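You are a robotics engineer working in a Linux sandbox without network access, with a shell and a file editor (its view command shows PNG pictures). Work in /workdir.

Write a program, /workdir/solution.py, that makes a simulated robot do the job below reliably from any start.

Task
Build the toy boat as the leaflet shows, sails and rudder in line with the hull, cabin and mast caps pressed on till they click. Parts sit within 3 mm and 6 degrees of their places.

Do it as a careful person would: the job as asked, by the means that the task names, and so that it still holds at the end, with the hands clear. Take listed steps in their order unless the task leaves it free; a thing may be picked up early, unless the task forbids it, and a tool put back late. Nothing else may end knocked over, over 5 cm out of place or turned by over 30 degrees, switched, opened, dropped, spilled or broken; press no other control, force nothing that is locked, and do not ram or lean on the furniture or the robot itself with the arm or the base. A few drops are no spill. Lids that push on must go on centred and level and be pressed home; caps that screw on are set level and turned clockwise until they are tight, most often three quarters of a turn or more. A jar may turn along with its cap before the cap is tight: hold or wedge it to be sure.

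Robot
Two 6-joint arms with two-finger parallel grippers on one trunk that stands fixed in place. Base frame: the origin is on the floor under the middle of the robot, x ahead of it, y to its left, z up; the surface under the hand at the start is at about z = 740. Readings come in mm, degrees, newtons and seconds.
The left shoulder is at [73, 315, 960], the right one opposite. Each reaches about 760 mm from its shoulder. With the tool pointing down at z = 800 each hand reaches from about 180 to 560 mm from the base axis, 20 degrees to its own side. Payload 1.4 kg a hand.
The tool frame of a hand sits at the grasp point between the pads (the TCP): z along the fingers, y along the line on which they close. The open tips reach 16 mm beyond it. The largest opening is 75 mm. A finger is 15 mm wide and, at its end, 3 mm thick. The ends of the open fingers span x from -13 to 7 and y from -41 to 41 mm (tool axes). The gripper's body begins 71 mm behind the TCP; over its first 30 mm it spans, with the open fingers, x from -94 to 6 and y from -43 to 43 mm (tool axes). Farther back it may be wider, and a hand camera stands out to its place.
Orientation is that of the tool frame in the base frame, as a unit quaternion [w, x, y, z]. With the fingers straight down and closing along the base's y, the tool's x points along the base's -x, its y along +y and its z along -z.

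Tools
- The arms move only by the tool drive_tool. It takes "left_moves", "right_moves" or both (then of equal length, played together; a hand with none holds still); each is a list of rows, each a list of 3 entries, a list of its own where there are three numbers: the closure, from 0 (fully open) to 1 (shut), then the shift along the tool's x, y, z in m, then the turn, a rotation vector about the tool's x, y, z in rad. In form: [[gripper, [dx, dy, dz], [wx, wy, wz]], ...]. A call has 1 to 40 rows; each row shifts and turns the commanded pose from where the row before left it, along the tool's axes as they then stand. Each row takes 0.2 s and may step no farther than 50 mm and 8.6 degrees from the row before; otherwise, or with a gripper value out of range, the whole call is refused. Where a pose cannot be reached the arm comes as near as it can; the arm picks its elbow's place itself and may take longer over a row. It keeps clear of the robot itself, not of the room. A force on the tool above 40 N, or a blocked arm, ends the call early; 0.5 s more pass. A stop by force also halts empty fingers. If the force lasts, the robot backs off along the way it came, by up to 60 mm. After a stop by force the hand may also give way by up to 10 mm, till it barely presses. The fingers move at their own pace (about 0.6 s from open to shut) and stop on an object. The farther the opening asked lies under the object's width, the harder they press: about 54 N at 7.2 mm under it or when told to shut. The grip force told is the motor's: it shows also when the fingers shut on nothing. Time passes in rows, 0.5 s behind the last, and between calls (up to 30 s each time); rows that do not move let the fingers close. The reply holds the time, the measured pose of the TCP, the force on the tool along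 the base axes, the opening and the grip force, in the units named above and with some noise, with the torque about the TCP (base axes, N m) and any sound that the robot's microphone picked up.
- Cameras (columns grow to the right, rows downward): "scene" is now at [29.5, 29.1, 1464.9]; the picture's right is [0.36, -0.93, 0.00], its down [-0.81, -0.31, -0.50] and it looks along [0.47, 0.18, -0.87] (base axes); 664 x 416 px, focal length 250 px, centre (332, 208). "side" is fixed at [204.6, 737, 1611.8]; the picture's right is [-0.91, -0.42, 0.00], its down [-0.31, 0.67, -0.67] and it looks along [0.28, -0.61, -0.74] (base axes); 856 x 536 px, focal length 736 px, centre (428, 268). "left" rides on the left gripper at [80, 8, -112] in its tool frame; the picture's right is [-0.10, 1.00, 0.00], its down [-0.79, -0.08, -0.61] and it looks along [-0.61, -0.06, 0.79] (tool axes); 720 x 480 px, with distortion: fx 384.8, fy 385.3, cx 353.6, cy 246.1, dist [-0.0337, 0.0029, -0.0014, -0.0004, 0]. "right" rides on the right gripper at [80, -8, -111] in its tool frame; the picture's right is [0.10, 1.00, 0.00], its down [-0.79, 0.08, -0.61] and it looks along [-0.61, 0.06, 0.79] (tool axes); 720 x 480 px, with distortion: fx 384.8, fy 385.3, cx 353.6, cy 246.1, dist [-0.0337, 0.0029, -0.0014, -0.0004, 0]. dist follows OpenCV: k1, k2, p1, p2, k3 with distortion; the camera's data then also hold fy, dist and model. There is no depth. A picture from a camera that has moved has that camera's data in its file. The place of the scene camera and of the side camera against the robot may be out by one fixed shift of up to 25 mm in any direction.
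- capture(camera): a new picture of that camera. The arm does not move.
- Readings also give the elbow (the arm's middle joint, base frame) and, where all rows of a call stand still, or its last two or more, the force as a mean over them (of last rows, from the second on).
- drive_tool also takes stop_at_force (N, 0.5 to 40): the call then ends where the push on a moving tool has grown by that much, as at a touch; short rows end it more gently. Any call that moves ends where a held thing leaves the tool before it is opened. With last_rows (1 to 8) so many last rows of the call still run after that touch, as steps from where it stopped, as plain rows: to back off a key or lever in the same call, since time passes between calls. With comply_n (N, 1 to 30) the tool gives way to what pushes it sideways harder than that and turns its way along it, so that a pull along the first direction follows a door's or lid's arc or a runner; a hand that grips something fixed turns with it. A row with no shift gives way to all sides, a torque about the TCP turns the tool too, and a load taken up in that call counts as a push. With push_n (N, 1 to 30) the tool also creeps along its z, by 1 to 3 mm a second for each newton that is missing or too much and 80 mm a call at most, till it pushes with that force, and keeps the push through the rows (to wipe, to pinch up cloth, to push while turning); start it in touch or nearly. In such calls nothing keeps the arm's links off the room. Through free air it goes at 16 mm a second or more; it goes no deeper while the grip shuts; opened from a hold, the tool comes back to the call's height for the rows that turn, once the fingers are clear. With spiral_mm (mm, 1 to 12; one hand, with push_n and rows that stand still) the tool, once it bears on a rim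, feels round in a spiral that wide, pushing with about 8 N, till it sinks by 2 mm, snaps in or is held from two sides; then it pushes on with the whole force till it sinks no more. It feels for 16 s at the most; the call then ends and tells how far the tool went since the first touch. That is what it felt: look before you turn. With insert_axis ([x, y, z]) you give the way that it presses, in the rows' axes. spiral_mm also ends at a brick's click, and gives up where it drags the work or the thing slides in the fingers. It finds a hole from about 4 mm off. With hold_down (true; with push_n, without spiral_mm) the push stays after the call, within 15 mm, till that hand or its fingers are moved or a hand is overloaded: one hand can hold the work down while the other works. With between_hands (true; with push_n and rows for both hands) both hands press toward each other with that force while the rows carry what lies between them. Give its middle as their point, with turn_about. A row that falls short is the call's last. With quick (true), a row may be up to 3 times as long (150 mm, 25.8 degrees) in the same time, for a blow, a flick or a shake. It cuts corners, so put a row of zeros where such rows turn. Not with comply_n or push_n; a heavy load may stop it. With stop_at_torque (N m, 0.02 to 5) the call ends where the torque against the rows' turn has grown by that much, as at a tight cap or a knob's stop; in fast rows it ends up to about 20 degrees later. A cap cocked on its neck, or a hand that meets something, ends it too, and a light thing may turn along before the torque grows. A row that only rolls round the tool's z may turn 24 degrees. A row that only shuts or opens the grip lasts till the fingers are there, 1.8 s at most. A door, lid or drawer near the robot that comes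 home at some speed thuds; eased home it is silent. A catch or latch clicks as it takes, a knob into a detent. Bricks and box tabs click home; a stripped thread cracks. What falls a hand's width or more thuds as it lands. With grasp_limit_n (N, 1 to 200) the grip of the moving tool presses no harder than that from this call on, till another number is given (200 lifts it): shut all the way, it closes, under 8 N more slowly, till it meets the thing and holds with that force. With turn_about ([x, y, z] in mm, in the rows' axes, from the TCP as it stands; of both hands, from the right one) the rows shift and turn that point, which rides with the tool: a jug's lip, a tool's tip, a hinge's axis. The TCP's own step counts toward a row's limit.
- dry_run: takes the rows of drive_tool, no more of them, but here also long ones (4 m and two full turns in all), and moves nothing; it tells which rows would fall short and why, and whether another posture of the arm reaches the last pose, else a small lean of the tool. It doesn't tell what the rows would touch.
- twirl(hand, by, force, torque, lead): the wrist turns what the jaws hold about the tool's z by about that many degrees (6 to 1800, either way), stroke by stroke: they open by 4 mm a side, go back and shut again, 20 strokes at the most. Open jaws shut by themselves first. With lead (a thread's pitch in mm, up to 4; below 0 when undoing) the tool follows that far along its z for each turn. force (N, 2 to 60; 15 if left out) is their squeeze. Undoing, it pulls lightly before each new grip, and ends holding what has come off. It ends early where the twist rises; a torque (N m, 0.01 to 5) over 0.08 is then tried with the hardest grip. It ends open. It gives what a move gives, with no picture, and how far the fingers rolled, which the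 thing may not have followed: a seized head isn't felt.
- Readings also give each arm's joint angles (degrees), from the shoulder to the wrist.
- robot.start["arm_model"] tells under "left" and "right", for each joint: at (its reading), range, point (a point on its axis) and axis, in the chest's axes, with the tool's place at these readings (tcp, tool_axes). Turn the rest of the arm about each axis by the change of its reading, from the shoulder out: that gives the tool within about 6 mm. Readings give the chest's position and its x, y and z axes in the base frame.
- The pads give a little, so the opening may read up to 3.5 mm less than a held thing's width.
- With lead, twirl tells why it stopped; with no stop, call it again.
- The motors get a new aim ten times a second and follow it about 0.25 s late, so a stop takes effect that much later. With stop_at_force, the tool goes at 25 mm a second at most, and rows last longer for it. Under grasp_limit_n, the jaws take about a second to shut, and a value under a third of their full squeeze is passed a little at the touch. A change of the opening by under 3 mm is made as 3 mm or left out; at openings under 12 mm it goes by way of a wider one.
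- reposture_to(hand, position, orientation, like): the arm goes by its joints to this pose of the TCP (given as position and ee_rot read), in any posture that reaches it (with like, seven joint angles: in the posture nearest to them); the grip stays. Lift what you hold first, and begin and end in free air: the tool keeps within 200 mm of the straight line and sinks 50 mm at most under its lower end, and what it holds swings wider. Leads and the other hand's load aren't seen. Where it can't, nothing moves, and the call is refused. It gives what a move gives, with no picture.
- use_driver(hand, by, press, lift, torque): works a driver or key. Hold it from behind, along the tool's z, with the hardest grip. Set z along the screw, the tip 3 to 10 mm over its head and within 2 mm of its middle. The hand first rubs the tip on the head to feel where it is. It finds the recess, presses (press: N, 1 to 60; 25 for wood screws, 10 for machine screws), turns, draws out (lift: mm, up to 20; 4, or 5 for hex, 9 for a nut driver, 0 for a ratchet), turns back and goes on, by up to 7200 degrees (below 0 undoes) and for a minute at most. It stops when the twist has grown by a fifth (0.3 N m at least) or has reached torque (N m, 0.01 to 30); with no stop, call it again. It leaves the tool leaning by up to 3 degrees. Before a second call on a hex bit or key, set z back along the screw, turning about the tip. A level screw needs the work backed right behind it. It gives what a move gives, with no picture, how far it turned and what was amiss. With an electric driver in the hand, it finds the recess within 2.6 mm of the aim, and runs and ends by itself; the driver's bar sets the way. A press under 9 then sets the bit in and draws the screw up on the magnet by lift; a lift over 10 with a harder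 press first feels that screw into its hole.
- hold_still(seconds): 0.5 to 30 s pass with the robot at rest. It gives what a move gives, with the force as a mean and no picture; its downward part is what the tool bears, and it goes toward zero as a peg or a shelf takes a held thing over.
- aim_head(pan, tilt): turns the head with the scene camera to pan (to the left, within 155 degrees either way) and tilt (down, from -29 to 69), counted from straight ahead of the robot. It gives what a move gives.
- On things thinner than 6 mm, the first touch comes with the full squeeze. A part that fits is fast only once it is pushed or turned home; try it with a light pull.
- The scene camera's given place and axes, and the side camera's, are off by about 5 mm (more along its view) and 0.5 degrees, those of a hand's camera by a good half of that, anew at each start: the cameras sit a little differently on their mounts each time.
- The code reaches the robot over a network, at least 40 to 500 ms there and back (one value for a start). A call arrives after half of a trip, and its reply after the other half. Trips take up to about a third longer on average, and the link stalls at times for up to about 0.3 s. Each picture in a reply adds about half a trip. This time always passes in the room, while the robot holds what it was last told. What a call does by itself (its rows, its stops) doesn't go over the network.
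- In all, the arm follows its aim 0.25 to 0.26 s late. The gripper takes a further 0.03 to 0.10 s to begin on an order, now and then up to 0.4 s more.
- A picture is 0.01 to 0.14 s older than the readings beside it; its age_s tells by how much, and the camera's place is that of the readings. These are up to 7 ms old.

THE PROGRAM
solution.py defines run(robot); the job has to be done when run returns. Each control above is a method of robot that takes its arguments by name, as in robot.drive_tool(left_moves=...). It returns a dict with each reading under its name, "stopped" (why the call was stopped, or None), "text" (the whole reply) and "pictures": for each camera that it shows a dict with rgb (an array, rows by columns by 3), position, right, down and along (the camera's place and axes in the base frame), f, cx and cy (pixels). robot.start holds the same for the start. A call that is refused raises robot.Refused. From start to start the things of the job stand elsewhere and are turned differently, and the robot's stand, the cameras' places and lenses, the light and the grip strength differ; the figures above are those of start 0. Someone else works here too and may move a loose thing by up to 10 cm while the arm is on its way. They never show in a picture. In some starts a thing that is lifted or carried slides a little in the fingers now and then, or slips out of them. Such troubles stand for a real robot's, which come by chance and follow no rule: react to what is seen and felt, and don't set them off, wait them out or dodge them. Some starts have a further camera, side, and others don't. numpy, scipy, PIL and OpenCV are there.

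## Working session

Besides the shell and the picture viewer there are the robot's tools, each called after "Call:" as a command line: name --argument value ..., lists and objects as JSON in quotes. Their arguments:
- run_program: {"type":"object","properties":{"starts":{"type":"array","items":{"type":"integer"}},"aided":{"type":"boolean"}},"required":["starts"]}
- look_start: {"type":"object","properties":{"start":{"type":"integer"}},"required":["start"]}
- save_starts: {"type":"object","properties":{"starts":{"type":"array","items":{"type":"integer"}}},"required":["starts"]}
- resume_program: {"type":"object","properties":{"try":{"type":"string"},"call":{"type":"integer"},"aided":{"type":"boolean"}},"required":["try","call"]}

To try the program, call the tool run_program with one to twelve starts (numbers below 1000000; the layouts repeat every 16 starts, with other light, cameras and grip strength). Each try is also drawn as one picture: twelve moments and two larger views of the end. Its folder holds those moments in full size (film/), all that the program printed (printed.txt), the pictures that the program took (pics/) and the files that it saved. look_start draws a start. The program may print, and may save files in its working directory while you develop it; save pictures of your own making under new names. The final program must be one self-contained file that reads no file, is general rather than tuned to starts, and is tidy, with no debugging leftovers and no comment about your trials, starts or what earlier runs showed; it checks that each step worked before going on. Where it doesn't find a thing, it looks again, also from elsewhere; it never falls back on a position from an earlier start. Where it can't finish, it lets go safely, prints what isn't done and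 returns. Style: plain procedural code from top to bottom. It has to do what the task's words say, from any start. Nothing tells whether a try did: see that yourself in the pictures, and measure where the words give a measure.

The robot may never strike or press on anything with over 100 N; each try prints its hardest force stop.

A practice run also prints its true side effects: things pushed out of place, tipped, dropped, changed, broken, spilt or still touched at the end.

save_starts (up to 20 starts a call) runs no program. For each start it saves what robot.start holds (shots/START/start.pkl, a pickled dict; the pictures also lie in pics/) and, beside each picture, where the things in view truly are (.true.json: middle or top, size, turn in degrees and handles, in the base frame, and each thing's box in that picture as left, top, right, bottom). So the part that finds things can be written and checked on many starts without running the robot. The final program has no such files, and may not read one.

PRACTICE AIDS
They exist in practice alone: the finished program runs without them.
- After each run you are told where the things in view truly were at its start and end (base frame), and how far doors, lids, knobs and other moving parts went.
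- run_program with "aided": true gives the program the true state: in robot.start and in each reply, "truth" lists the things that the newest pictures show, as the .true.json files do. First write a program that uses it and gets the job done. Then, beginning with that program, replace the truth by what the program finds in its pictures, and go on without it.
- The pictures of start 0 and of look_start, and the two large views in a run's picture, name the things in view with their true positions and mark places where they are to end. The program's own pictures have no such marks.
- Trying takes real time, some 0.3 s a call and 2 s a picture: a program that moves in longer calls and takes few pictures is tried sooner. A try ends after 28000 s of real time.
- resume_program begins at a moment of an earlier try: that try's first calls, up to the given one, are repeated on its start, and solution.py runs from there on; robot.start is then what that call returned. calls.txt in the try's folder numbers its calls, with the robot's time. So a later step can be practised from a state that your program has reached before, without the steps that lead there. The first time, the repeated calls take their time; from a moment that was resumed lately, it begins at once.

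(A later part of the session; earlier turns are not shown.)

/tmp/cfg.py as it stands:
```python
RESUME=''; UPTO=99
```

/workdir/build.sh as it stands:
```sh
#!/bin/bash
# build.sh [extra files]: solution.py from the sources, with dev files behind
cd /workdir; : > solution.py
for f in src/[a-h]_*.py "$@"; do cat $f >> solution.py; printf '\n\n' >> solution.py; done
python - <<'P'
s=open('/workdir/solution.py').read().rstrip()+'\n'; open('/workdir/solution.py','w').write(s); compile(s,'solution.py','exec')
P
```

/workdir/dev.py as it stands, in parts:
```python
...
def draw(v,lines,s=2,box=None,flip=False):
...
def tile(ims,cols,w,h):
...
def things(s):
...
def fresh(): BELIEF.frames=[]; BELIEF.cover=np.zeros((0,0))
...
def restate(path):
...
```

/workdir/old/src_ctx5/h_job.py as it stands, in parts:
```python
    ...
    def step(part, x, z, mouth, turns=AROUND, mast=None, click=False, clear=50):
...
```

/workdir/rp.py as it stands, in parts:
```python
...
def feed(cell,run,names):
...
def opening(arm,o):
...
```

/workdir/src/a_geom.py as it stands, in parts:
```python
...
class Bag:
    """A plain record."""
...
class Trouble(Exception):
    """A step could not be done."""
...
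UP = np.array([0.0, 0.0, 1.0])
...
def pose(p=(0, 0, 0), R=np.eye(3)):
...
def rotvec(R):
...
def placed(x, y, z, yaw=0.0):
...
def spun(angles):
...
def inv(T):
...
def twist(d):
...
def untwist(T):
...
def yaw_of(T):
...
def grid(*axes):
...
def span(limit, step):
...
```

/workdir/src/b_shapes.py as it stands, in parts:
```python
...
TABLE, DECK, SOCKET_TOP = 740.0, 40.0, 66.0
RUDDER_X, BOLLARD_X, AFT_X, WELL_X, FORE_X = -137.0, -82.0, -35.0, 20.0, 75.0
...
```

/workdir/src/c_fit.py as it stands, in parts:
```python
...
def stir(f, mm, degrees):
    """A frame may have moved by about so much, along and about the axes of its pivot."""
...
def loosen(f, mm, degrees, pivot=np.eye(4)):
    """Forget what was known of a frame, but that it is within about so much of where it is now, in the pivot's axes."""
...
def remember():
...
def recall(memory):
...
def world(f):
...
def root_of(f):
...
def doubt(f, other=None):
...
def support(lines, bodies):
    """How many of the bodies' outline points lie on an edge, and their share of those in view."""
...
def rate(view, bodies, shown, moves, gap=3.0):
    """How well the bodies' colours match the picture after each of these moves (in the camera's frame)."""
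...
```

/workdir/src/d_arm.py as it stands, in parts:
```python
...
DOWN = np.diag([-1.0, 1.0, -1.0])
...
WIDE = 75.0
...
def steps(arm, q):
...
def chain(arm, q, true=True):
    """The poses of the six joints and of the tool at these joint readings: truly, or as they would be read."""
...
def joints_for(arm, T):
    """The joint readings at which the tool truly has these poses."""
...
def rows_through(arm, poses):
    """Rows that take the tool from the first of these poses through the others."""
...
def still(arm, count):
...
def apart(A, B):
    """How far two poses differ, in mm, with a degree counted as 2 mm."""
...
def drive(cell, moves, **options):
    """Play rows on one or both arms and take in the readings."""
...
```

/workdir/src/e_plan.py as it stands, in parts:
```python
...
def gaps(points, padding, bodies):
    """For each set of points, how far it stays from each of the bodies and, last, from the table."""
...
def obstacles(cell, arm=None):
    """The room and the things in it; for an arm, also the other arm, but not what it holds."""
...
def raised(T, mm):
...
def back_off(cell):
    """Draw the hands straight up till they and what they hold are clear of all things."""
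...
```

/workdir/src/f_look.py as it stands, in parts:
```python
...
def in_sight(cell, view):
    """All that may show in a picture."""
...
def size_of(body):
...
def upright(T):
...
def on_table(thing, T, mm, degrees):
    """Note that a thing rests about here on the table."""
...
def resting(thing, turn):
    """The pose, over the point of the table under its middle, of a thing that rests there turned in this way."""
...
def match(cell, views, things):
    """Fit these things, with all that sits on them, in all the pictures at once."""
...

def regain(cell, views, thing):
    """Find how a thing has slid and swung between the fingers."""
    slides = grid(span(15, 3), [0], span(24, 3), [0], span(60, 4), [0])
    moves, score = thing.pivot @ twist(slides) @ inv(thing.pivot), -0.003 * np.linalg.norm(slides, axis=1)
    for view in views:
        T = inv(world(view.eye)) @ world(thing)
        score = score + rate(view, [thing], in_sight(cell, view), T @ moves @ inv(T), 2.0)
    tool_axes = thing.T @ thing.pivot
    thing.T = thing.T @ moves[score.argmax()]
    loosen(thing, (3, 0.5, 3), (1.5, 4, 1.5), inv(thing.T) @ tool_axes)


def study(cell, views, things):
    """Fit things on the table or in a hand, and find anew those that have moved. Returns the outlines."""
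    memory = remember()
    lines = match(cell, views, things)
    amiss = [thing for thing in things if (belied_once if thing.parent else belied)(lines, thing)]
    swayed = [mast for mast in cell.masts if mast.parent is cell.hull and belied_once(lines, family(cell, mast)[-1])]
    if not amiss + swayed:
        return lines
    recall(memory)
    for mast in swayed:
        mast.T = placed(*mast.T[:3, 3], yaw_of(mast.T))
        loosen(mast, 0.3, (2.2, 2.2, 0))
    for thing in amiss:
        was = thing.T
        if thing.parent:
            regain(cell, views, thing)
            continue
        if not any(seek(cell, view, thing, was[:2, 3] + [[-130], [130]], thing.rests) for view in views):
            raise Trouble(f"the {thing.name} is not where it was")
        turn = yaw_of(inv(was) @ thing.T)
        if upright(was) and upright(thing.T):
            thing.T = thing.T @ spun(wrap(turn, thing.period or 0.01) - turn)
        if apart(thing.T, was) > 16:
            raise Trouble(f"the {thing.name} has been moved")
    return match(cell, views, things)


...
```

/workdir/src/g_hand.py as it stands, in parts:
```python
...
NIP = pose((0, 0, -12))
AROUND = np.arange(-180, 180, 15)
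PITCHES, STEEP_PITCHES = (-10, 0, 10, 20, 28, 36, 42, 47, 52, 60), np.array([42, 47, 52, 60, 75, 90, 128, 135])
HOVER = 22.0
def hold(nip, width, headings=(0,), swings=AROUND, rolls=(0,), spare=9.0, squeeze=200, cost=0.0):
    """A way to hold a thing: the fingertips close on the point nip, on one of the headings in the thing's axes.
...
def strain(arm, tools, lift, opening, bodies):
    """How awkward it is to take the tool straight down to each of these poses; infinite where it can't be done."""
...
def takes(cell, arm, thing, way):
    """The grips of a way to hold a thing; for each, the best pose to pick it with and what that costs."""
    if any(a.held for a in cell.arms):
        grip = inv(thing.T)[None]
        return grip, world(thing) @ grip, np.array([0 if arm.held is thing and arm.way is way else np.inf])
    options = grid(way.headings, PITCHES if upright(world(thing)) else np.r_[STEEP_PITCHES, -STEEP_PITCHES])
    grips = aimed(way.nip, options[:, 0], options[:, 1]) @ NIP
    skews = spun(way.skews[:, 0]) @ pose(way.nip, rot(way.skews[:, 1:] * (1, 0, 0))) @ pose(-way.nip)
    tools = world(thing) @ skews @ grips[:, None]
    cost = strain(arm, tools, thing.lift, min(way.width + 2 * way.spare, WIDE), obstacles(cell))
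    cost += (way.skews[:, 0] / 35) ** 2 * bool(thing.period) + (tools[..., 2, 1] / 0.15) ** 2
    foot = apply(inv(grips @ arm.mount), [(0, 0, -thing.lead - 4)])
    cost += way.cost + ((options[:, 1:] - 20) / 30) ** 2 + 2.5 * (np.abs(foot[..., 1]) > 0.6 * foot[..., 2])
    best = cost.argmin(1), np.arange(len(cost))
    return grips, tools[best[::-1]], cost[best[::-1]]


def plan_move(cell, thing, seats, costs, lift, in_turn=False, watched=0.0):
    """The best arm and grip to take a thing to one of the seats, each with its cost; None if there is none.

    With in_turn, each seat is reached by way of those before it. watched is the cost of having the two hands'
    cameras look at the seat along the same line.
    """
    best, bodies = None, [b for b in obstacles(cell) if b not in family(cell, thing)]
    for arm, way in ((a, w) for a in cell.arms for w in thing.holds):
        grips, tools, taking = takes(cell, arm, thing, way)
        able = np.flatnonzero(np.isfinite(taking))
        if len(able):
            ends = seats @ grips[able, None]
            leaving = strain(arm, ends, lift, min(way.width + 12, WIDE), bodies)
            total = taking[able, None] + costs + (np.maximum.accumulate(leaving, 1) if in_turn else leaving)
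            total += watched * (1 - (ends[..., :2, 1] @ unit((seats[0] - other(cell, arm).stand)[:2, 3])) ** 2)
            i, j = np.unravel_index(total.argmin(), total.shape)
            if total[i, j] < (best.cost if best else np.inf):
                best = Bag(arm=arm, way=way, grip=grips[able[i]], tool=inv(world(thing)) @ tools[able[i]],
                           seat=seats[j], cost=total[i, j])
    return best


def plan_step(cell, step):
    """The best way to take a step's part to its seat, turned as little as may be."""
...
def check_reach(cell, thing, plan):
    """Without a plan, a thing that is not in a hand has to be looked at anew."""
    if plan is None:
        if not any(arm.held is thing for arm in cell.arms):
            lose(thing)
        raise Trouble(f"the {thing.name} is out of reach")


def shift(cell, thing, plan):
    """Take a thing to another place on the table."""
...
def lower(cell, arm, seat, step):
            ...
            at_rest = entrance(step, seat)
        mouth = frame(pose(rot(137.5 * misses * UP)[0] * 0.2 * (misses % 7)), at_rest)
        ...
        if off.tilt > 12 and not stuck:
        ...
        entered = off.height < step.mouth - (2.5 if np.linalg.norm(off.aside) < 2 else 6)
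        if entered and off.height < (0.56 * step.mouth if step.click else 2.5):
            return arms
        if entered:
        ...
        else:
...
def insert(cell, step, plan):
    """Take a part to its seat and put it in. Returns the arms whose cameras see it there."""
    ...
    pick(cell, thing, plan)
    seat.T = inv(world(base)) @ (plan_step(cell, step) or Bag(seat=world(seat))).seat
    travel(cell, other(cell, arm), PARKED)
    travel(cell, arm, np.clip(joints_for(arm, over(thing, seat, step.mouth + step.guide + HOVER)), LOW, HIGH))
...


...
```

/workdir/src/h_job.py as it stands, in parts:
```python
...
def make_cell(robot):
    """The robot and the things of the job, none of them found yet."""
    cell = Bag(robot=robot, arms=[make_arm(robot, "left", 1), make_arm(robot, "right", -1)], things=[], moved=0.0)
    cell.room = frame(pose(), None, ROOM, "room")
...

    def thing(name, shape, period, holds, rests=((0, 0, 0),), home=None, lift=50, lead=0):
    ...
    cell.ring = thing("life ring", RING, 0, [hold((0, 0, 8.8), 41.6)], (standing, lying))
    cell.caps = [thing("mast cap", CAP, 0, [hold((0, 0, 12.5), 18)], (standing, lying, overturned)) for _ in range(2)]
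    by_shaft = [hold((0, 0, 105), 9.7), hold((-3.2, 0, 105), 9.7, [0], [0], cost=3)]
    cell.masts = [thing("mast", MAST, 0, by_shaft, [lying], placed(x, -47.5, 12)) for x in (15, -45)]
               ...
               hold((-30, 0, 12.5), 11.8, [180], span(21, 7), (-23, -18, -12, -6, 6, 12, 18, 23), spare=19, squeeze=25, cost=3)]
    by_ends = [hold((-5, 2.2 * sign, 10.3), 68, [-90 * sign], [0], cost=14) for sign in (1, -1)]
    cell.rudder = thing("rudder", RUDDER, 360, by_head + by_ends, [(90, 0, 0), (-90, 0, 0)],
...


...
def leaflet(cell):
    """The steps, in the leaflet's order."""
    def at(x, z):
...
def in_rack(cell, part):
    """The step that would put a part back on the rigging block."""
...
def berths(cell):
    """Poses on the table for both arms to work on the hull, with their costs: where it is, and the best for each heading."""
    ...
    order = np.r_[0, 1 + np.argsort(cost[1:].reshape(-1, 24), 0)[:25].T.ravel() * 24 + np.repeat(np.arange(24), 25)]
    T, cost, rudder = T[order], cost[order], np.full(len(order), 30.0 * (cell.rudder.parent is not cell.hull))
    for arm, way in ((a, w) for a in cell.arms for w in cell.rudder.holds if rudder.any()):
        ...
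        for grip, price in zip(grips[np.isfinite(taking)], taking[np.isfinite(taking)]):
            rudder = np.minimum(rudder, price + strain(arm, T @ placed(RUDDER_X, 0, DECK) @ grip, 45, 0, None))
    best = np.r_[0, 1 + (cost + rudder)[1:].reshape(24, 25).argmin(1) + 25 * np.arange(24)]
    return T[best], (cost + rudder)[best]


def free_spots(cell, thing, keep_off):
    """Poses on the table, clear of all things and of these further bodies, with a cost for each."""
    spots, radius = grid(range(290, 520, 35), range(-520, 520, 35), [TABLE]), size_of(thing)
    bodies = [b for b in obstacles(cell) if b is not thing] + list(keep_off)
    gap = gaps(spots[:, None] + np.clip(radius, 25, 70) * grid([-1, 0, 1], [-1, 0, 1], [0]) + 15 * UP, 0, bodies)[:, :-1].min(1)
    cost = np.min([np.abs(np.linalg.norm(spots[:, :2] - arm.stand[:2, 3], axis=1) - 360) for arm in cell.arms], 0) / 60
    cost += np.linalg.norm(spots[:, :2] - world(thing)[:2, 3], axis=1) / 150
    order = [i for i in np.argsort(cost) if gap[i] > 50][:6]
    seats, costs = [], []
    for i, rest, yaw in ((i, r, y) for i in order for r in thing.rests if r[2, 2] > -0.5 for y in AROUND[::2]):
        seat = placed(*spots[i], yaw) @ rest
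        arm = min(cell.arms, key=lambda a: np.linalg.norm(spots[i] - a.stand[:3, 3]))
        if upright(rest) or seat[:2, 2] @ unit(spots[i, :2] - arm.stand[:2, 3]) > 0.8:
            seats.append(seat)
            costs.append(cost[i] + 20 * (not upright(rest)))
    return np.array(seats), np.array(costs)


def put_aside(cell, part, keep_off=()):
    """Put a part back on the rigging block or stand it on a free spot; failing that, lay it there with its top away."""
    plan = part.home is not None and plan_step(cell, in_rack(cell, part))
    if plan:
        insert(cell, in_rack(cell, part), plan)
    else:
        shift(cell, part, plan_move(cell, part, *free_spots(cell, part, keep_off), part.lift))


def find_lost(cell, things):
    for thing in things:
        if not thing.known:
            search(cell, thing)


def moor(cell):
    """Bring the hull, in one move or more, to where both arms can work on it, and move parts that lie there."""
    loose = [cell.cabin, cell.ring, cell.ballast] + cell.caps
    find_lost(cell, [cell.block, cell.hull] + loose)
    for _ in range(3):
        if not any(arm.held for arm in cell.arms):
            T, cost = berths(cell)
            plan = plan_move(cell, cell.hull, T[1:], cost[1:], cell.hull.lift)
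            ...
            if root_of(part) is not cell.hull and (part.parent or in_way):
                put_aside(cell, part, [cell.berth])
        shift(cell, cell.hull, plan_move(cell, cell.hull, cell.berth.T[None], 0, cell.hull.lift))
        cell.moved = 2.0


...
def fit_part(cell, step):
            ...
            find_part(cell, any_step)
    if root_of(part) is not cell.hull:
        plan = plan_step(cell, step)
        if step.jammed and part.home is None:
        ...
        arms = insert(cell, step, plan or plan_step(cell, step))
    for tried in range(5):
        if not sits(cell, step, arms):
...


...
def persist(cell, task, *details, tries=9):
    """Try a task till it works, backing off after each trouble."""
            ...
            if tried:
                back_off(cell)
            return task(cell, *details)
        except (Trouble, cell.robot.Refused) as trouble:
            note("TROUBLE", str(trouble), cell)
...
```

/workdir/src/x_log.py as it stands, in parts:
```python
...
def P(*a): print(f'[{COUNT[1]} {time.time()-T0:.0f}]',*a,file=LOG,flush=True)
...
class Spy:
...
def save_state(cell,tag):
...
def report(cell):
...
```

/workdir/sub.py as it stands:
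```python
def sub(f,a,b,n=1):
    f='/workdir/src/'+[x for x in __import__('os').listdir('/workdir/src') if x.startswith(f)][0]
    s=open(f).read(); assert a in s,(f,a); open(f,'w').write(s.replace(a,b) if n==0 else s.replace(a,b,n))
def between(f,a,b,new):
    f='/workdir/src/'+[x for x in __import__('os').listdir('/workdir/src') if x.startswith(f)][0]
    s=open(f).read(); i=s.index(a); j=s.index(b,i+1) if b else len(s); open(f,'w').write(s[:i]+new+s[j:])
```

```bash
cd /workdir && export OPENBLAS_NUM_THREADS=1 && cat > t_reg.py <<'E'
from rp import *
cell=restate('runs/034_start222/state_0399*'); arm=cell.arms[0]; thing=cell.sails[0]
cell.robot=Bag(dry_run=lambda **k:{'text':''})
plan=plan_step(cell,cell.steps[6]); print(rotvec(plan.grip @ pose(R=DOWN)))
thing.parent,thing.T=arm.tool,inv(plan.grip); arm.held,arm.way=thing,plan.way; opening(arm,14.4)
loosen(thing, (1.5, 0.7, 1.5), (1.5, 2, 3), inv(thing.T) @ inv(NIP))
views=feed(cell,'034_start222',['456_left'])
T0=thing.T.copy(); mem=remember(); ims=[]
for dz in (8,12,16):
  for sp in (0,-8,8):
    recall(mem); thing.T=T0@pose((0,0,-dz))@spun(sp); loosen(thing,(3,.5,3),(2,4,5),inv(thing.T)@inv(NIP))
    lines=match(cell,views,[thing]); print(dz,sp,support(lines,[thing]),untwist(inv(T0)@thing.T@pose((0,0,94)))-(0,0,94,0,0,0), doubt(thing,arm.tool))
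    if dz==12: ims.append(draw(views[0],lines,flip=True))
cv2.imwrite('view/a.png',tile(ims,3,500,700))
E
python t_reg.py
```

```text
[  6.84 -27.44  27.44]
8 0 (np.float64(162.0), np.float64(0.8950276243093923)) [ -2.76  -1.64 -12.09   0.14  -2.47   3.93] [1.77 0.72 0.69 0.29 0.59 0.37]
8 -8 (np.float64(53.0), np.float64(0.27461139896373055)) [-0.82 -0.6  -8.8  -0.42 -0.2  -7.14] [4.   2.44 1.36 1.06 1.79 1.6 ]
8 8 (np.float64(163.0), np.float64(0.9055555555555556)) [ -2.99  -1.77 -11.95   0.13  -2.31   4.05] [1.83 0.73 0.68 0.3  0.61 0.37]
12 0 (np.float64(158.0), np.float64(0.9186046511627907)) [ -2.27  -1.42 -12.46   0.23  -2.6    3.78] [1.9  0.77 0.81 0.29 0.6  0.4 ]
12 -8 (np.float64(130.0), np.float64(0.6878306878306878)) [ -2.05  -1.33 -12.9    1.81  -6.07  -0.1 ] [1.57 0.75 0.91 0.4  0.75 0.67]
12 8 (np.float64(160.0), np.float64(0.9090909090909091)) [ -2.72  -1.67 -12.19   0.12  -2.38   3.96] [1.9  0.75 0.76 0.29 0.61 0.39]
16 0 (np.float64(152.0), np.float64(0.8837209302325582)) [  1.32   0.28 -15.42   0.65  -3.61   2.58] [2.06 0.83 0.99 0.3  0.61 0.5 ]
16 -8 (np.float64(147.0), np.float64(0.8448275862068966)) [  2.35   0.68 -16.14   0.8   -4.12   2.06] [1.72 0.73 0.74 0.3  0.58 0.44]
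16 8 (np.float64(152.0), np.float64(0.8636363636363636)) [ -0.52  -0.68 -13.84   0.48  -3.04   3.25] [2.43 0.96 1.11 0.31 0.67 0.53]
```

```bash
cd /workdir && export OPENBLAS_NUM_THREADS=1 && python - <<'E'
from sub import *
between('f_','def regain','def study','''def regain(cell, views, thing):
    """Find how a thing has slid and swung between the fingers. Most likely it has sunk a little."""
    slides = grid(span(15, 3), [0], span(24, 3), [0], span(60, 4), [0])
    moves, tool_axes, memory = thing.pivot @ twist(slides) @ inv(thing.pivot), thing.T @ thing.pivot, remember()
    unlikely = 0.004 * np.linalg.norm(slides + np.r_[7 * world(thing.parent)[2, :3], 0, 0, 0], axis=1)
    score, guesses = -unlikely, []
    for view in views:
        T = inv(world(view.eye)) @ world(thing)
        score = score + rate(view, [thing], in_sight(cell, view), T @ moves @ inv(T), 2.0)
    for i in (unlikely.argmin() if k == 0 else score.argmax() for k in range(7)):
        score[np.linalg.norm(slides - slides[i], axis=1) < 9] = -np.inf
        thing.T = thing.T @ moves[i]
        loosen(thing, (3, 0.5, 3), (2.5, 4, 3.5), inv(thing.T) @ tool_axes)
        guess = remember()
        guesses.append((support(match(cell, views, [thing]), [thing])[1] - unlikely[i], guess))
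        note("guess", slides[i, ::2], "%.2f" % guesses[-1][0])
        recall(memory)
    recall(max(guesses, key=lambda entry: entry[0])[1])


''')
E
cat > t_reg.py <<'E'
from rp import *
def note(*a):
    if a[0]=='guess': print(*a)
import rp,dev; dev.note=note
cell=restate('runs/034_start222/state_0399*'); arm=cell.arms[0]; thing=cell.sails[0]
cell.robot=Bag(dry_run=lambda **k:{'text':''})
plan=plan_step(cell,cell.steps[6]); print(rotvec(plan.grip @ pose(R=DOWN)),plan.cost,yaw_of(plan.seat))
thing.parent,thing.T=arm.tool,inv(plan.grip); arm.held,arm.way=thing,plan.way; opening(arm,14.4)
loosen(thing, (1.5, 0.7, 1.5), (1.5, 2, 3), inv(thing.T) @ inv(NIP)); stir(thing,3*np.array([1,.1,1]),3*np.array([.2,1.4,.2]))
views=feed(cell,'034_start222',['456_left'])
T0=thing.T.copy(); t0=time.time()
lines=study(cell,views,[thing]); print(time.time()-t0,support(lines,[thing]),untwist(inv(T0)@thing.T@pose((0,0,94)))-(0,0,94,0,0,0), doubt(thing,arm.tool))
p=plan_step(cell,cell.steps[6]); print(p and (p.cost,yaw_of(p.seat)))
st=cell.steps[6]
for T in (T0,thing.T):
  for turn in (0,15,30): print(turn,joints_for(arm,raised(world(st.seat)@spun(turn),st.mouth+st.guide+HOVER)@inv(T)))
E
python t_reg.py
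```

```text
[  6.84 -27.44  27.44] 3.0756676863841577 -105.0599772720111
guess [3. 6. 0.] 0.49
guess [12.  6. -4.] 0.86
guess [15. -6. -8.] 0.53
guess [  0.  24. -12.] 0.67
guess [  0.  18. -20.] 0.59
guess [ 3. -6.  0.] 0.23
guess [ 6. 18. -4.] 0.79
0.9698615074157715 (np.float64(159.0), np.float64(0.8932584269662921)) [ -3.27  -2.1  -11.71   0.3   -2.4    4.03] [1.86 0.73 0.71 0.31 0.62 0.39]
(np.float64(3.0009098940205945), np.float64(-105.06070080566641))
0 [ 54.32  27.69  52.75  76.35  74.65 -39.26]
15 [ 55.77  24.42  58.1   70.69  81.53 -23.85]
30 [57.41 23.04 60.31 68.27 89.17 -8.94]
0 [ 55.26  34.86  37.49  86.77  75.42 -43.07]
15 [ 56.33  31.    44.32  80.35  81.52 -27.77]
30 [ 57.52  29.4   47.09  77.49  88.33 -12.95]
```

```bash
cd /workdir && export OPENBLAS_NUM_THREADS=1 && python - <<'E'
from sub import *
sub('g_','''        if entered and off.height < (0.56''','''        if entered and np.linalg.norm(off.aside) > 7:
            raise Trouble(f"the {thing.name} has come down beside its seat")
        if entered and off.height < (0.56''')
sub('g_','''    seat.T = inv(world(base)) @ (plan_step(cell, step) or Bag(seat=world(seat))).seat
''','''    fresh = plan_step(cell, step)
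    if fresh:
        seat.T = inv(world(base)) @ fresh.seat
    elif apart(inv(thing.T @ pose(plan.way.nip)), pose(-plan.way.nip) @ plan.grip) > 14:
        raise Trouble(f"the {thing.name} has slid in the fingers")
''')
sub('h_','hold((-3.2, 0, 105), 9.7, [0], [0], cost=3)','hold((-3.2, 0, 105), 9.7, (0, 180), [0], cost=3)')
sub('h_','[-90 * sign], [0], cost=14)','(90, -90), [0], cost=14)')
sub('h_','[hold((0, 0, 12.5), 18)]','[hold((0, 0, 12.5), 18), hold((0, 0, 8), 18, cost=9)]')
E
python t_lie.py 034_start221 0 1 2 3 4 6 8
```

```text
ballast 1 hull [311.  39.] -105
   (300, -300)    r6   r6   r5   r4    .    .    .    .    .   r4   r5   r6
   (420, -300)     .    .    .   r4   r4    .    .    .   r4   r4    .    .
   (520, -200)     .    .    .    .    .    .    .    .    .   r4    .    .
   (500, 0)     .    .    .    .    .  r14    .    .    .   r7    .    .
   (300, 380)     X    X    .   l6    .    .    X    X    .   l4   l5    .
  t 0.14
cabin 1 hull [312.  38.] -105
   (300, -300)     .   r6   r3   r3    .    .    .    .    .   r2   r3   r6
   (420, -300)     .    .    .   r3   r2    .    .    .   r2   r2   r6    .
   (520, -200)     .    .    .  l12   r2  l10    .    .    .   r2    .    .
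   (500, 0)     .    .   l5   l9  l10    .    .   l3    .   r4    .    .
   (300, 380)     X    X    .   l4  l12    .    X    .   l7   l3   l6    .
  t 0.06
cabin 2 hull [312.  38.] -105
   (300, -300)     .    .    .    .    .    .    .    .    .    .    .    .
   (420, -300)     .    .    .    .    .    .    .    .    .    .    .    .
   (520, -200)     .    .    .    .    .    .    .    .    .    .    .    .
   (500, 0)     .    .    .    .    .    .    .    .    .    .    .    .
   (300, 380)     .    .    .    X    X    .    .    .    .    X    .    .
  t 0.06
cabin 3 hull [312.  38.] -105
   (300, -300)     .    .    .    .    .    .    .    .    .    .    .    .
   (420, -300)     .    .    .    .    .    .    .    .    .    .    .    .
   (520, -200)     .    .    .    .    .    .    .    .    .    .    .    .
   (500, 0)     .    .    .    .    .    .    .    .    .    .    .    .
   (300, 380)     .    X    .    .    X    .    .    X    .    .    X    .
  t 0.04
rudder 0 hull [311.  39.] -105
   (300, -300)     .    .    .    .    .    .    .    .    X    X    .    .
   (420, -300)     .    .    .    .    .    .    .    .    .    .    .    .
   (520, -200)     .    .    .    .    .    .    .    .    .    .    .    .
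   (500, 0)     .    .    .    .    .    .    .    X    .    .    .    X
   (300, 380)     .    .    X    X    X    .    .    .    X    X    .    .
  t 0.26
rudder 1 hull [311.  39.] -105
   (300, -300)     .    .    .    X    X    .    .    .    .    .    .    .
   (420, -300)     .    .    .    .    .    .    .    .    .    .    .    .
   (520, -200)     .    .    .    .    .    .    .    .    .    .    .    .
   (500, 0)   l23    .    .    .    .    X    X    .    .    .    .    .
   (300, 380)     .    .    .    X    X    .  l21    .    X    X    X    .
  t 0.24
life ring 1 hull [311.  39.] -105
   (300, -300)     .  r11   r7   r6    .    .    .    .    .   r6   r7  r11
   (420, -300)     .    .  r11   r6   r6  l13    .    .   r6   r6  r10    .
   (520, -200)     .    .    .  l12   r6   l9  l12    .    .   r6    .    .
   (500, 0)     .    .  l10   l9   l9    .    .   l7    .   r8  r10    .
   (300, 380)     X    X    .   l8  l11    .    X    .  l11   l7   l8  l11
  t 0.15
mast 0 hull [312.  39.] -105
   (300, -300)   r10   r9   r8   r8  r12    .    .    .  r12   r8   r8   r9
   (420, -300)     .    .  r10   r8   r8   r9  r10   r9   r8   r8  r10    .
   (520, -200)     .    .    .  r16   r8   r9   r9   r9   r9   r8    .    .
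   (500, 0)     .    .  l18   l9  l11  r11  r16  r17   r9   r8    .    .
   (300, 380)     .    X    .   l8  l12    X    X    X  l12   l9  l10    .
  t 0.1
red sail 0 hull [313.  39.] -105
   (300, -300)   r28  r28  r28  r28  r28  r28  r28    X    X    X    X  r28
   (420, -300)   r28  r28    .    .    .  r28  r28  r28  r36  r36  r36  r28
   (520, -200)   r28    X    X    X    X    X  r37  r28  r36  r36  r36  r31
   (500, 0)   r28    X    X    X    X  l34  l34    .    X  r37  l34  r36
   (300, 380)     .    X    X    X    X  l34  l34    X    X    X    X    .
  t 0.06
red sail 1 hull [313.  39.] -105
   (300, -300)   r28  r29    X    X    X    X  r28  r28  r28  r28  r28  r28
   (420, -300)   r28  r28    .    .    .  r28  r28  r29    .    .    .  r29
   (520, -200)     X  r28    .    .    .    .  r28    .    X    X    X    X
   (500, 0)   l23    .    .    .    X    .  r29    X    X    X    X    X
   (300, 380)     X  l23    X    X    X    X  l22  l22  l22    X    X    X
  t 0.06
mast cap 1 hull [314.  39.] -105
   (300, -300)    r4   r4   r3   r3   r6    .    .    .   r6   r3   r3   r4
   (420, -300)    r7   r6   r6   r3   r3   r9   r9   r9   r3   r3   r5   r6
   (520, -200)     .    .    .  r16   r3   r9   r9   r9   r9   r3  r16    .
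   (500, 0)     X    .   l7  l10  l11   r6  r12   l6   r9   r4    .    X
   (300, 380)    l6   l7   l5   l5   l8    .    .    .  l12   l3   l4   l6
  t 0.25
mast cap 2 hull [314.  39.] -105
   (300, -300)     .    .    .    .    .    .    .    .    .    .    .    .
   (420, -300)     .    .    .    .    .    .    .    .    .    .    .    .
   (520, -200)     .    .    .    .    .    .    .    .    .    .    .    .
   (500, 0)     .    .    .    .    .    .    .    .    .    .    .    .
   (300, 380)     .    .    .    .    .    .    .    .    .    .    .    .
  t 0.12
```

```bash
cd /workdir && export OPENBLAS_NUM_THREADS=1 && python - <<'E'
from sub import *
sub('g_','''    if any(a.held for a in cell.arms):
        grip = inv(thing.T)[None]
        return grip, world(thing) @ grip, np.array([0 if arm.held is thing and arm.way is way else np.inf])
    options = grid(way.headings, PITCHES if upright(world(thing)) else np.r_[STEEP_PITCHES, -STEEP_PITCHES])
''','''    if any(thing.parent is a.tool for a in cell.arms):
        grip = inv(thing.T)[None]
        return grip, world(thing) @ grip, np.array([0 if arm.held is thing and arm.way is way else np.inf])
    options = grid(way.headings, PITCHES if upright(world(thing)) else np.r_[STEEP_PITCHES, -STEEP_PITCHES])
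''')
between('h_','def free_spots','def find_lost','''def free_spots(cell, thing, keep_off):
    """For each arm, the handiest few spots on the table that are clear of all things and of these further bodies."""
    spots, radius = grid(range(290, 520, 35), range(-520, 520, 35), [TABLE]), size_of(thing)
    bodies = [b for b in obstacles(cell) if b is not thing] + list(keep_off)
    gap = gaps(spots[:, None] + np.clip(radius, 25, 70) * grid([-1, 0, 1], [-1, 0, 1], [0]) + 15 * UP, 0, bodies)[:, :-1].min(1)
    for arm in cell.arms:
        cost = np.abs(np.linalg.norm(spots[:, :2] - arm.stand[:2, 3], axis=1) - 330) / 60
        cost += np.linalg.norm(spots[:, :2] - world(thing)[:2, 3], axis=1) / 150
        yield from [(spots[i], cost[i]) for i in np.argsort(cost) if gap[i] > 50][:4]


def prospect(cell, part, T):
    """What it would cost to take a part to its seat or its rack if it lay at this pose."""
    was = part.parent, part.T
    part.parent, part.T = None, T
    plan = plan_step(cell, next(step for step in cell.steps if step.part is part))
    racking = not plan and part.home is not None and plan_step(cell, in_rack(cell, part))
    part.parent, part.T = was
    return plan.cost if plan else 20 + racking.cost if racking else np.inf


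def plan_aside(cell, part, keep_off):
    """The best way to stand a part on a free spot; failing that, to lay it there so that it can be taken well."""
    spots = [(placed(*spot, yaw), cost) for spot, cost in free_spots(cell, part, keep_off) for yaw in AROUND[::2]]
    for rest in part.rests + [resting(part, (0, 0, 0))] * bool(part.parent):
        seats = np.array([T @ rest for T, _ in spots])
        costs = np.array([cost + (0 if upright(rest) else prospect(cell, part, T @ rest)) for T, cost in spots])
        plan = plan_move(cell, part, seats[costs < np.inf], costs[costs < np.inf], part.lift)
        if plan:
            return plan
    return None


def put_aside(cell, part, keep_off=()):
    """Put a part back on the rigging block or else on the table. Returns whether there is a way to."""
    plan = part.home is not None and plan_step(cell, in_rack(cell, part))
    if plan:
        insert(cell, in_rack(cell, part), plan)
    elif plan := plan_aside(cell, part, keep_off):
        shift(cell, part, plan)
    return bool(plan)


''')
sub('g_','''        if len(able):
            ends = seats''','''        if len(able) and len(seats):
            ends = seats''')
E
cat > t_pro.py <<'E'
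from dev import *
k=int(sys.argv[1])
for run in sys.argv[2:]:
    sts=sorted(f for f in glob.glob(f'runs/034_start{run}/state_*') if 'trouble' not in f)
    if len(sts)<k+2: continue
    cell=restate(sts[k+1]); step=cell.steps[k]; part=step.part
    on_table(part,placed(400,200,740,0)@part.rests[-1],1,1); t0=time.time()
    spots=list(free_spots(cell,part,()))
    for r,rest in enumerate(part.rests):
        if upright(rest): continue
        c=np.array([[prospect(cell,part,placed(*s,yaw)@rest) for yaw in AROUND[::2]] for s,_ in spots])
        print(run,part.name,r,'hull',cell.hull.T[:2,3].round(),round(yaw_of(cell.hull.T)),np.isfinite(c).sum(1),c.min(1).round(),round(time.time()-t0))
E
python -V; python t_pro.py 2 208 211 212 214 216 217 219 220 221 222 223
```

```text
Python 3.13.15
208 rudder 0 hull [309.  80.] -105 [0 0 0 0 0 0 0 0] [inf inf inf inf inf inf inf inf] 21
208 rudder 1 hull [309.  80.] -105 [0 1 0 1 1 0 1 1] [inf 21. inf 21. 20. inf 20. 21.] 42
211 rudder 0 hull [309.  38.] -105 [0 0 0 0 0 0 0 0] [inf inf inf inf inf inf inf inf] 20
211 rudder 1 hull [309.  38.] -105 [0 0 0 0 0 0 0 0] [inf inf inf inf inf inf inf inf] 39
212 rudder 0 hull [310.  60.] -90 [0 0 0 0 0 0 0 0] [inf inf inf inf inf inf inf inf] 19
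212 rudder 1 hull [310.  60.] -90 [0 0 0 0 0 0 0 0] [inf inf inf inf inf inf inf inf] 37
214 rudder 0 hull [311.  19.] -75 [0 0 0 0 0 0 0 0] [inf inf inf inf inf inf inf inf] 20
214 rudder 1 hull [311.  19.] -75 [0 0 0 0 0 0 0 0] [inf inf inf inf inf inf inf inf] 42
216 rudder 0 hull [308.  39.] -105 [0 0 0 0 0 0 0 0] [inf inf inf inf inf inf inf inf] 20
216 rudder 1 hull [308.  39.] -105 [0 0 0 0 0 0 0 0] [inf inf inf inf inf inf inf inf] 38
217 rudder 0 hull [371. -20.] -150 [0 0 0 0 6 8 9 9] [inf inf inf inf 19. 19. 19. 19.] 13
217 rudder 1 hull [371. -20.] -150 [3 3 4 2 0 0 0 0] [19. 19. 20. 19. inf inf inf inf] 30
219 rudder 0 hull [311.  41.] -90 [0 0 0 0 0 0 0 0] [inf inf inf inf inf inf inf inf] 21
219 rudder 1 hull [311.  41.] -90 [0 0 0 0 0 0 0 0] [inf inf inf inf inf inf inf inf] 42
220 rudder 0 hull [310.  20.] -74 [0 1 0 0 0 0 0 0] [inf 23. inf inf inf inf inf inf] 24
220 rudder 1 hull [310.  20.] -74 [0 0 0 0 0 0 0 0] [inf inf inf inf inf inf inf inf] 47
221 rudder 0 hull [311.  39.] -105 [0 0 0 0 0 0 0 0] [inf inf inf inf inf inf inf inf] 27
221 rudder 1 hull [311.  39.] -105 [0 1 2 1 0 0 0 1] [inf 22. 21. 21. inf inf inf 23.] 52
222 rudder 0 hull [329.   2.] -120 [1 1 2 3 2 6 6 5] [21. 21. 21. 21. 21. 21. 21. 21.] 26
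222 rudder 1 hull [329.   2.] -120 [0 0 0 0 0 0 0 0] [inf inf inf inf inf inf inf inf] 53
223 rudder 0 hull [311.  39.] -90 [0 0 0 0 0 0 0 0] [inf inf inf inf inf inf inf inf] 19
223 rudder 1 hull [311.  39.] -90 [0 0 0 0 0 0 0 0] [inf inf inf inf inf inf inf inf] 38
```

```bash
cd /workdir && export OPENBLAS_NUM_THREADS=1 && python - <<'E'
from sub import *
between('h_','def prospect','def plan_aside','''def prospect(cell, part, T):
    """What it would cost to take a part to its seat if it lay at this pose: at once, by its rack, or with the hull moved."""
    was = part.parent, part.T
    part.parent, part.T = None, T
    options = [takes(cell, arm, part, way) for arm in cell.arms for way in part.holds]
    cost = 45 + min(np.where(grips[:, 2, 2] < -0.65, taking, np.inf).min() for grips, _, taking in options)
    if cost < np.inf:
        plan = plan_step(cell, next(step for step in cell.steps if step.part is part))
        racking = not plan and part.home is not None and plan_step(cell, in_rack(cell, part))
        cost = plan.cost if plan else 20 + racking.cost if racking else cost
    part.parent, part.T = was
    return cost


''')
sub('h_','''            rudder = np.minimum(rudder, price + strain(arm, T @ placed(RUDDER_X, 0, DECK) @ grip, 45, 0, None))
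''','''            walls = [cell.room] * (cell.rudder.parent is None)
            rudder = np.minimum(rudder, price + strain(arm, T @ placed(RUDDER_X, 0, DECK) @ grip, 45, way.width, walls))
''')
sub('h_','np.full(len(order), 30.0 * (cell.rudder','np.full(len(order), 60.0 * (cell.rudder')
between('h_','    if root_of(part) is not cell.hull:\n        plan = plan_step','    for tried in range(5):','''    if cell.hull.parent:
        moor(cell)
    for arm in cell.arms:
        if arm.held and (arm.held is not part or step.jammed):
            put_aside(cell, arm.held)
    step.jammed = False
    if root_of(part) is not cell.hull:
        plan = plan_step(cell, step)
        if not plan and part.parent is not cell.block and put_aside(cell, part):
            plan = plan_step(cell, step)
        if not plan:
            moor(cell)
        arms = insert(cell, step, plan or plan_step(cell, step))
''')
E
grep -n "def moor" -A22 src/h_job.py | head -5
cat > t_moor.py <<'E'
from dev import *
k=2
for run in sys.argv[1:]:
  sts=sorted(f for f in glob.glob(f'runs/034_start{run}/state_*') if 'trouble' not in f)
  for r in (0,1):
    cell=restate(sts[k+1]); step=cell.steps[k]; part=step.part
    on_table(part,placed(450,-250,740,0)@part.rests[r],1,1); t0=time.time()
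    plan=plan_aside(cell,part,())
    if not plan: print(run,r,'no aside'); continue
    on_table(part,plan.seat,1,1); s=f'{run} {r} aside {plan.arm.name} {plan.cost:.0f} {plan.seat[:2,3].round()} {time.time()-t0:.0f}s'
    p=plan_step(cell,step)
    if not p:
        for _ in range(3):
            T,cost=berths(cell); pm=plan_move(cell, cell.hull, T[1:], cost[1:], cell.hull.lift)
            stay = cost[0] <= cost[1:].min() + cell.moved or pm is None or cost[0] < pm.cost
            if stay: break
            on_table(cell.hull,pm.seat,1,1); s+=f' moor {pm.seat[:2,3].round()} {yaw_of(pm.seat):.0f} c{cost[1:].min():.0f}/{pm.cost:.0f}'
        p=plan_step(cell,step)
    print(s,p and (p.arm.name,round(p.cost)),flush=True)
E
timeout 570 python t_moor.py 211 212 214 219 223
```

```text
146:def moor(cell):
147-    """Bring the hull, in one move or more, to where both arms can work on it, and move parts that lie there."""
148-    loose = [cell.cabin, cell.ring, cell.ballast] + cell.caps
149-    find_lost(cell, [cell.block, cell.hull] + loose)
150-    for _ in range(3):
211 0 aside right 83 [ 398. -357.] 22s moor [390.  80.] -180 c24/25 ('right', 18)
211 1 aside right 89 [ 398. -333.] 35s moor [410. 100.] 0 c25/26 ('right', 19)
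212 0 aside right 83 [ 398. -287.] 16s moor [390. -20.] -180 c26/27 ('right', 19)
212 1 aside right 83 [ 383. -279.] 32s moor [330. -80.] -120 c30/31 ('right', 20)
214 0 aside right 83 [ 433. -287.] 22s moor [390.  60.] -180 c24/25 ('right', 19)
214 1 aside right 83 [ 422. -249.] 44s moor [350. -40.] -120 c23/24 ('right', 20)
219 0 aside right 83 [ 398. -287.] 20s moor [390.  40.] -180 c28/29 ('right', 18)
219 1 aside right 83 [ 383. -279.] 41s moor [390.  80.] 45 c29/29 ('right', 19)
223 0 aside right 84 [ 316. -476.] 16s moor [390.  60.] -180 c24/25 ('right', 18)
223 1 aside right 85 [ 334. -476.] 32s moor [330. -20.] -120 c22/23 ('right', 20)
```

```bash
cd /workdir && export OPENBLAS_NUM_THREADS=1 && python - <<'E'
from sub import *
sub('h_','''        if not plan:
            moor(cell)
        arms = insert(cell, step, plan or plan_step(cell, step))
''','''        if not plan or cell.makeshift:
            moor(cell)
            plan = plan_step(cell, step)
        arms = insert(cell, step, plan)
''')
between('h_','''    loose = [cell.cabin, cell.ring, cell.ballast] + cell.caps
    find_lost(cell, [cell.block''','    for _ in range(3):\n        if not any(arm.held','''    loose = [step.part for step in cell.steps if step.part.parent is not cell.block]
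    find_lost(cell, [cell.block, cell.hull] + loose)
    cell.makeshift = cell.rudder.parent is None
''')
sub('h_','''                put_aside(cell, part, [cell.berth])
''','''                check_reach(cell, part, put_aside(cell, part, [cell.berth]))
''')
sub('g_','''    if plan is None:
        if not any(arm.held is thing''','''    if not plan:
        if not any(arm.held is thing''')
sub('h_','''things=[], moved=0.0)''','''things=[], moved=0.0, makeshift=False)''')
sub('h_','''                back_off(cell)
                put_aside(cell, arm.held)
''','''                back_off(cell)
                check_reach(cell, arm.held, put_aside(cell, arm.held))
''')
E
cat > src/x_drop.py <<'E'
RNG=np.random.default_rng(); FATE={}
_follow=follow; _pick=pick
def pick(cell,thing,plan):
    if id(thing) not in FATE and thing is not cell.hull and not RESUME:
        FATE[id(thing)]=RNG.choice(['lift','travel',''],p=[DROP*.4,DROP*.6,1-DROP]) if any(k in thing.name for k in WHICH) else ''
    _pick(cell,thing,plan)
def follow(cell,arm,q,**options):
    fate=FATE.get(id(arm.held)); caller=sys._getframe(2).f_code.co_name
    if fate and caller in {'lift':('pick',),'travel':('insert','shift')}[fate] and sys._getframe(1).f_code.co_name=={'lift':'slide','travel':'travel'}[fate] and len(q)>4:
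        thing=arm.held; FATE[id(thing)]=''; k=int(RNG.integers(2,len(q)-1))
        rows=rows_through(arm,chain(arm,q,False)[:,-1])[:k+1]; rows+=still(arm,1)*(len(rows)<k+1)
        wide=max(0,1-(arm.way.width+4)/WIDE); rows=rows[:-2]+[[wide]+r[1:] for r in rows[-2:]]
        drive(cell,{arm:rows}); drive(cell,{arm:still(arm,2)}); at=world(thing)
        shut=arm.opening
        cell.robot.aim_head(pan=float(np.degrees(np.arctan2(at[1,3],at[0,3]))),tilt=56)
        near=[(t['centre'],t['yaw'],t['tilt']) for t in cell.robot.capture(camera='scene').get('truth',[]) if thing.name.split()[-1] in t['name'] and (thing.name!='mast' or 'cap' not in t['name'])]
        P('DROP',thing.name,fate,at[:3,3],'opening',shut,'->',sorted(near,key=lambda t:np.linalg.norm(t[0][:2]-at[:2,3]))[:1])
        return _follow(cell,arm,np.array([arm.q,arm.q]))
    return _follow(cell,arm,q,**options)
def run(robot):
    robot=Spy(robot); cell=make_cell(robot); CELL[0]=cell; cell.steps=leaflet(cell); cell.stage=0
    tasks=[('survey',survey),('moor',moor)]+[(st.part.name.split()[-1],fit_part,st) for st in cell.steps]+[('review',review),('park',park)]
    while cell.stage<len(tasks):
        name,*task=tasks[cell.stage]
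        try:
            if len(task)<2 or task[1] in cell.steps: persist(cell,*task,tries=5)
        except Trouble as t:
            print('FAILED',name,t); P('FAILED',name,t)
            if len(task)<2: break
            gone=[s.part for s in cell.steps if not s.part.known] or [task[1].part]
            try: persist(cell,empty_hands,tries=2)
            except Trouble: break
            cell.steps=[s for s in cell.steps if s.part not in gone and s.mast not in gone]
            if cell.rudder in gone: cell.rudder.parent=cell.hull; cell.rudder.known=False; cell.things.remove(cell.rudder)
        cell.stage+=1; save_state(cell,name)
    print('DONE',cell.stage,COUNT[1]); report(cell)
E
echo "RESUME=''; UPTO=99; DROP=0.55; WHICH=['']" > /tmp/cfg.py; ./build.sh /tmp/cfg.py src/x_log.py src/x_drop.py
```

```text
(no output)
```

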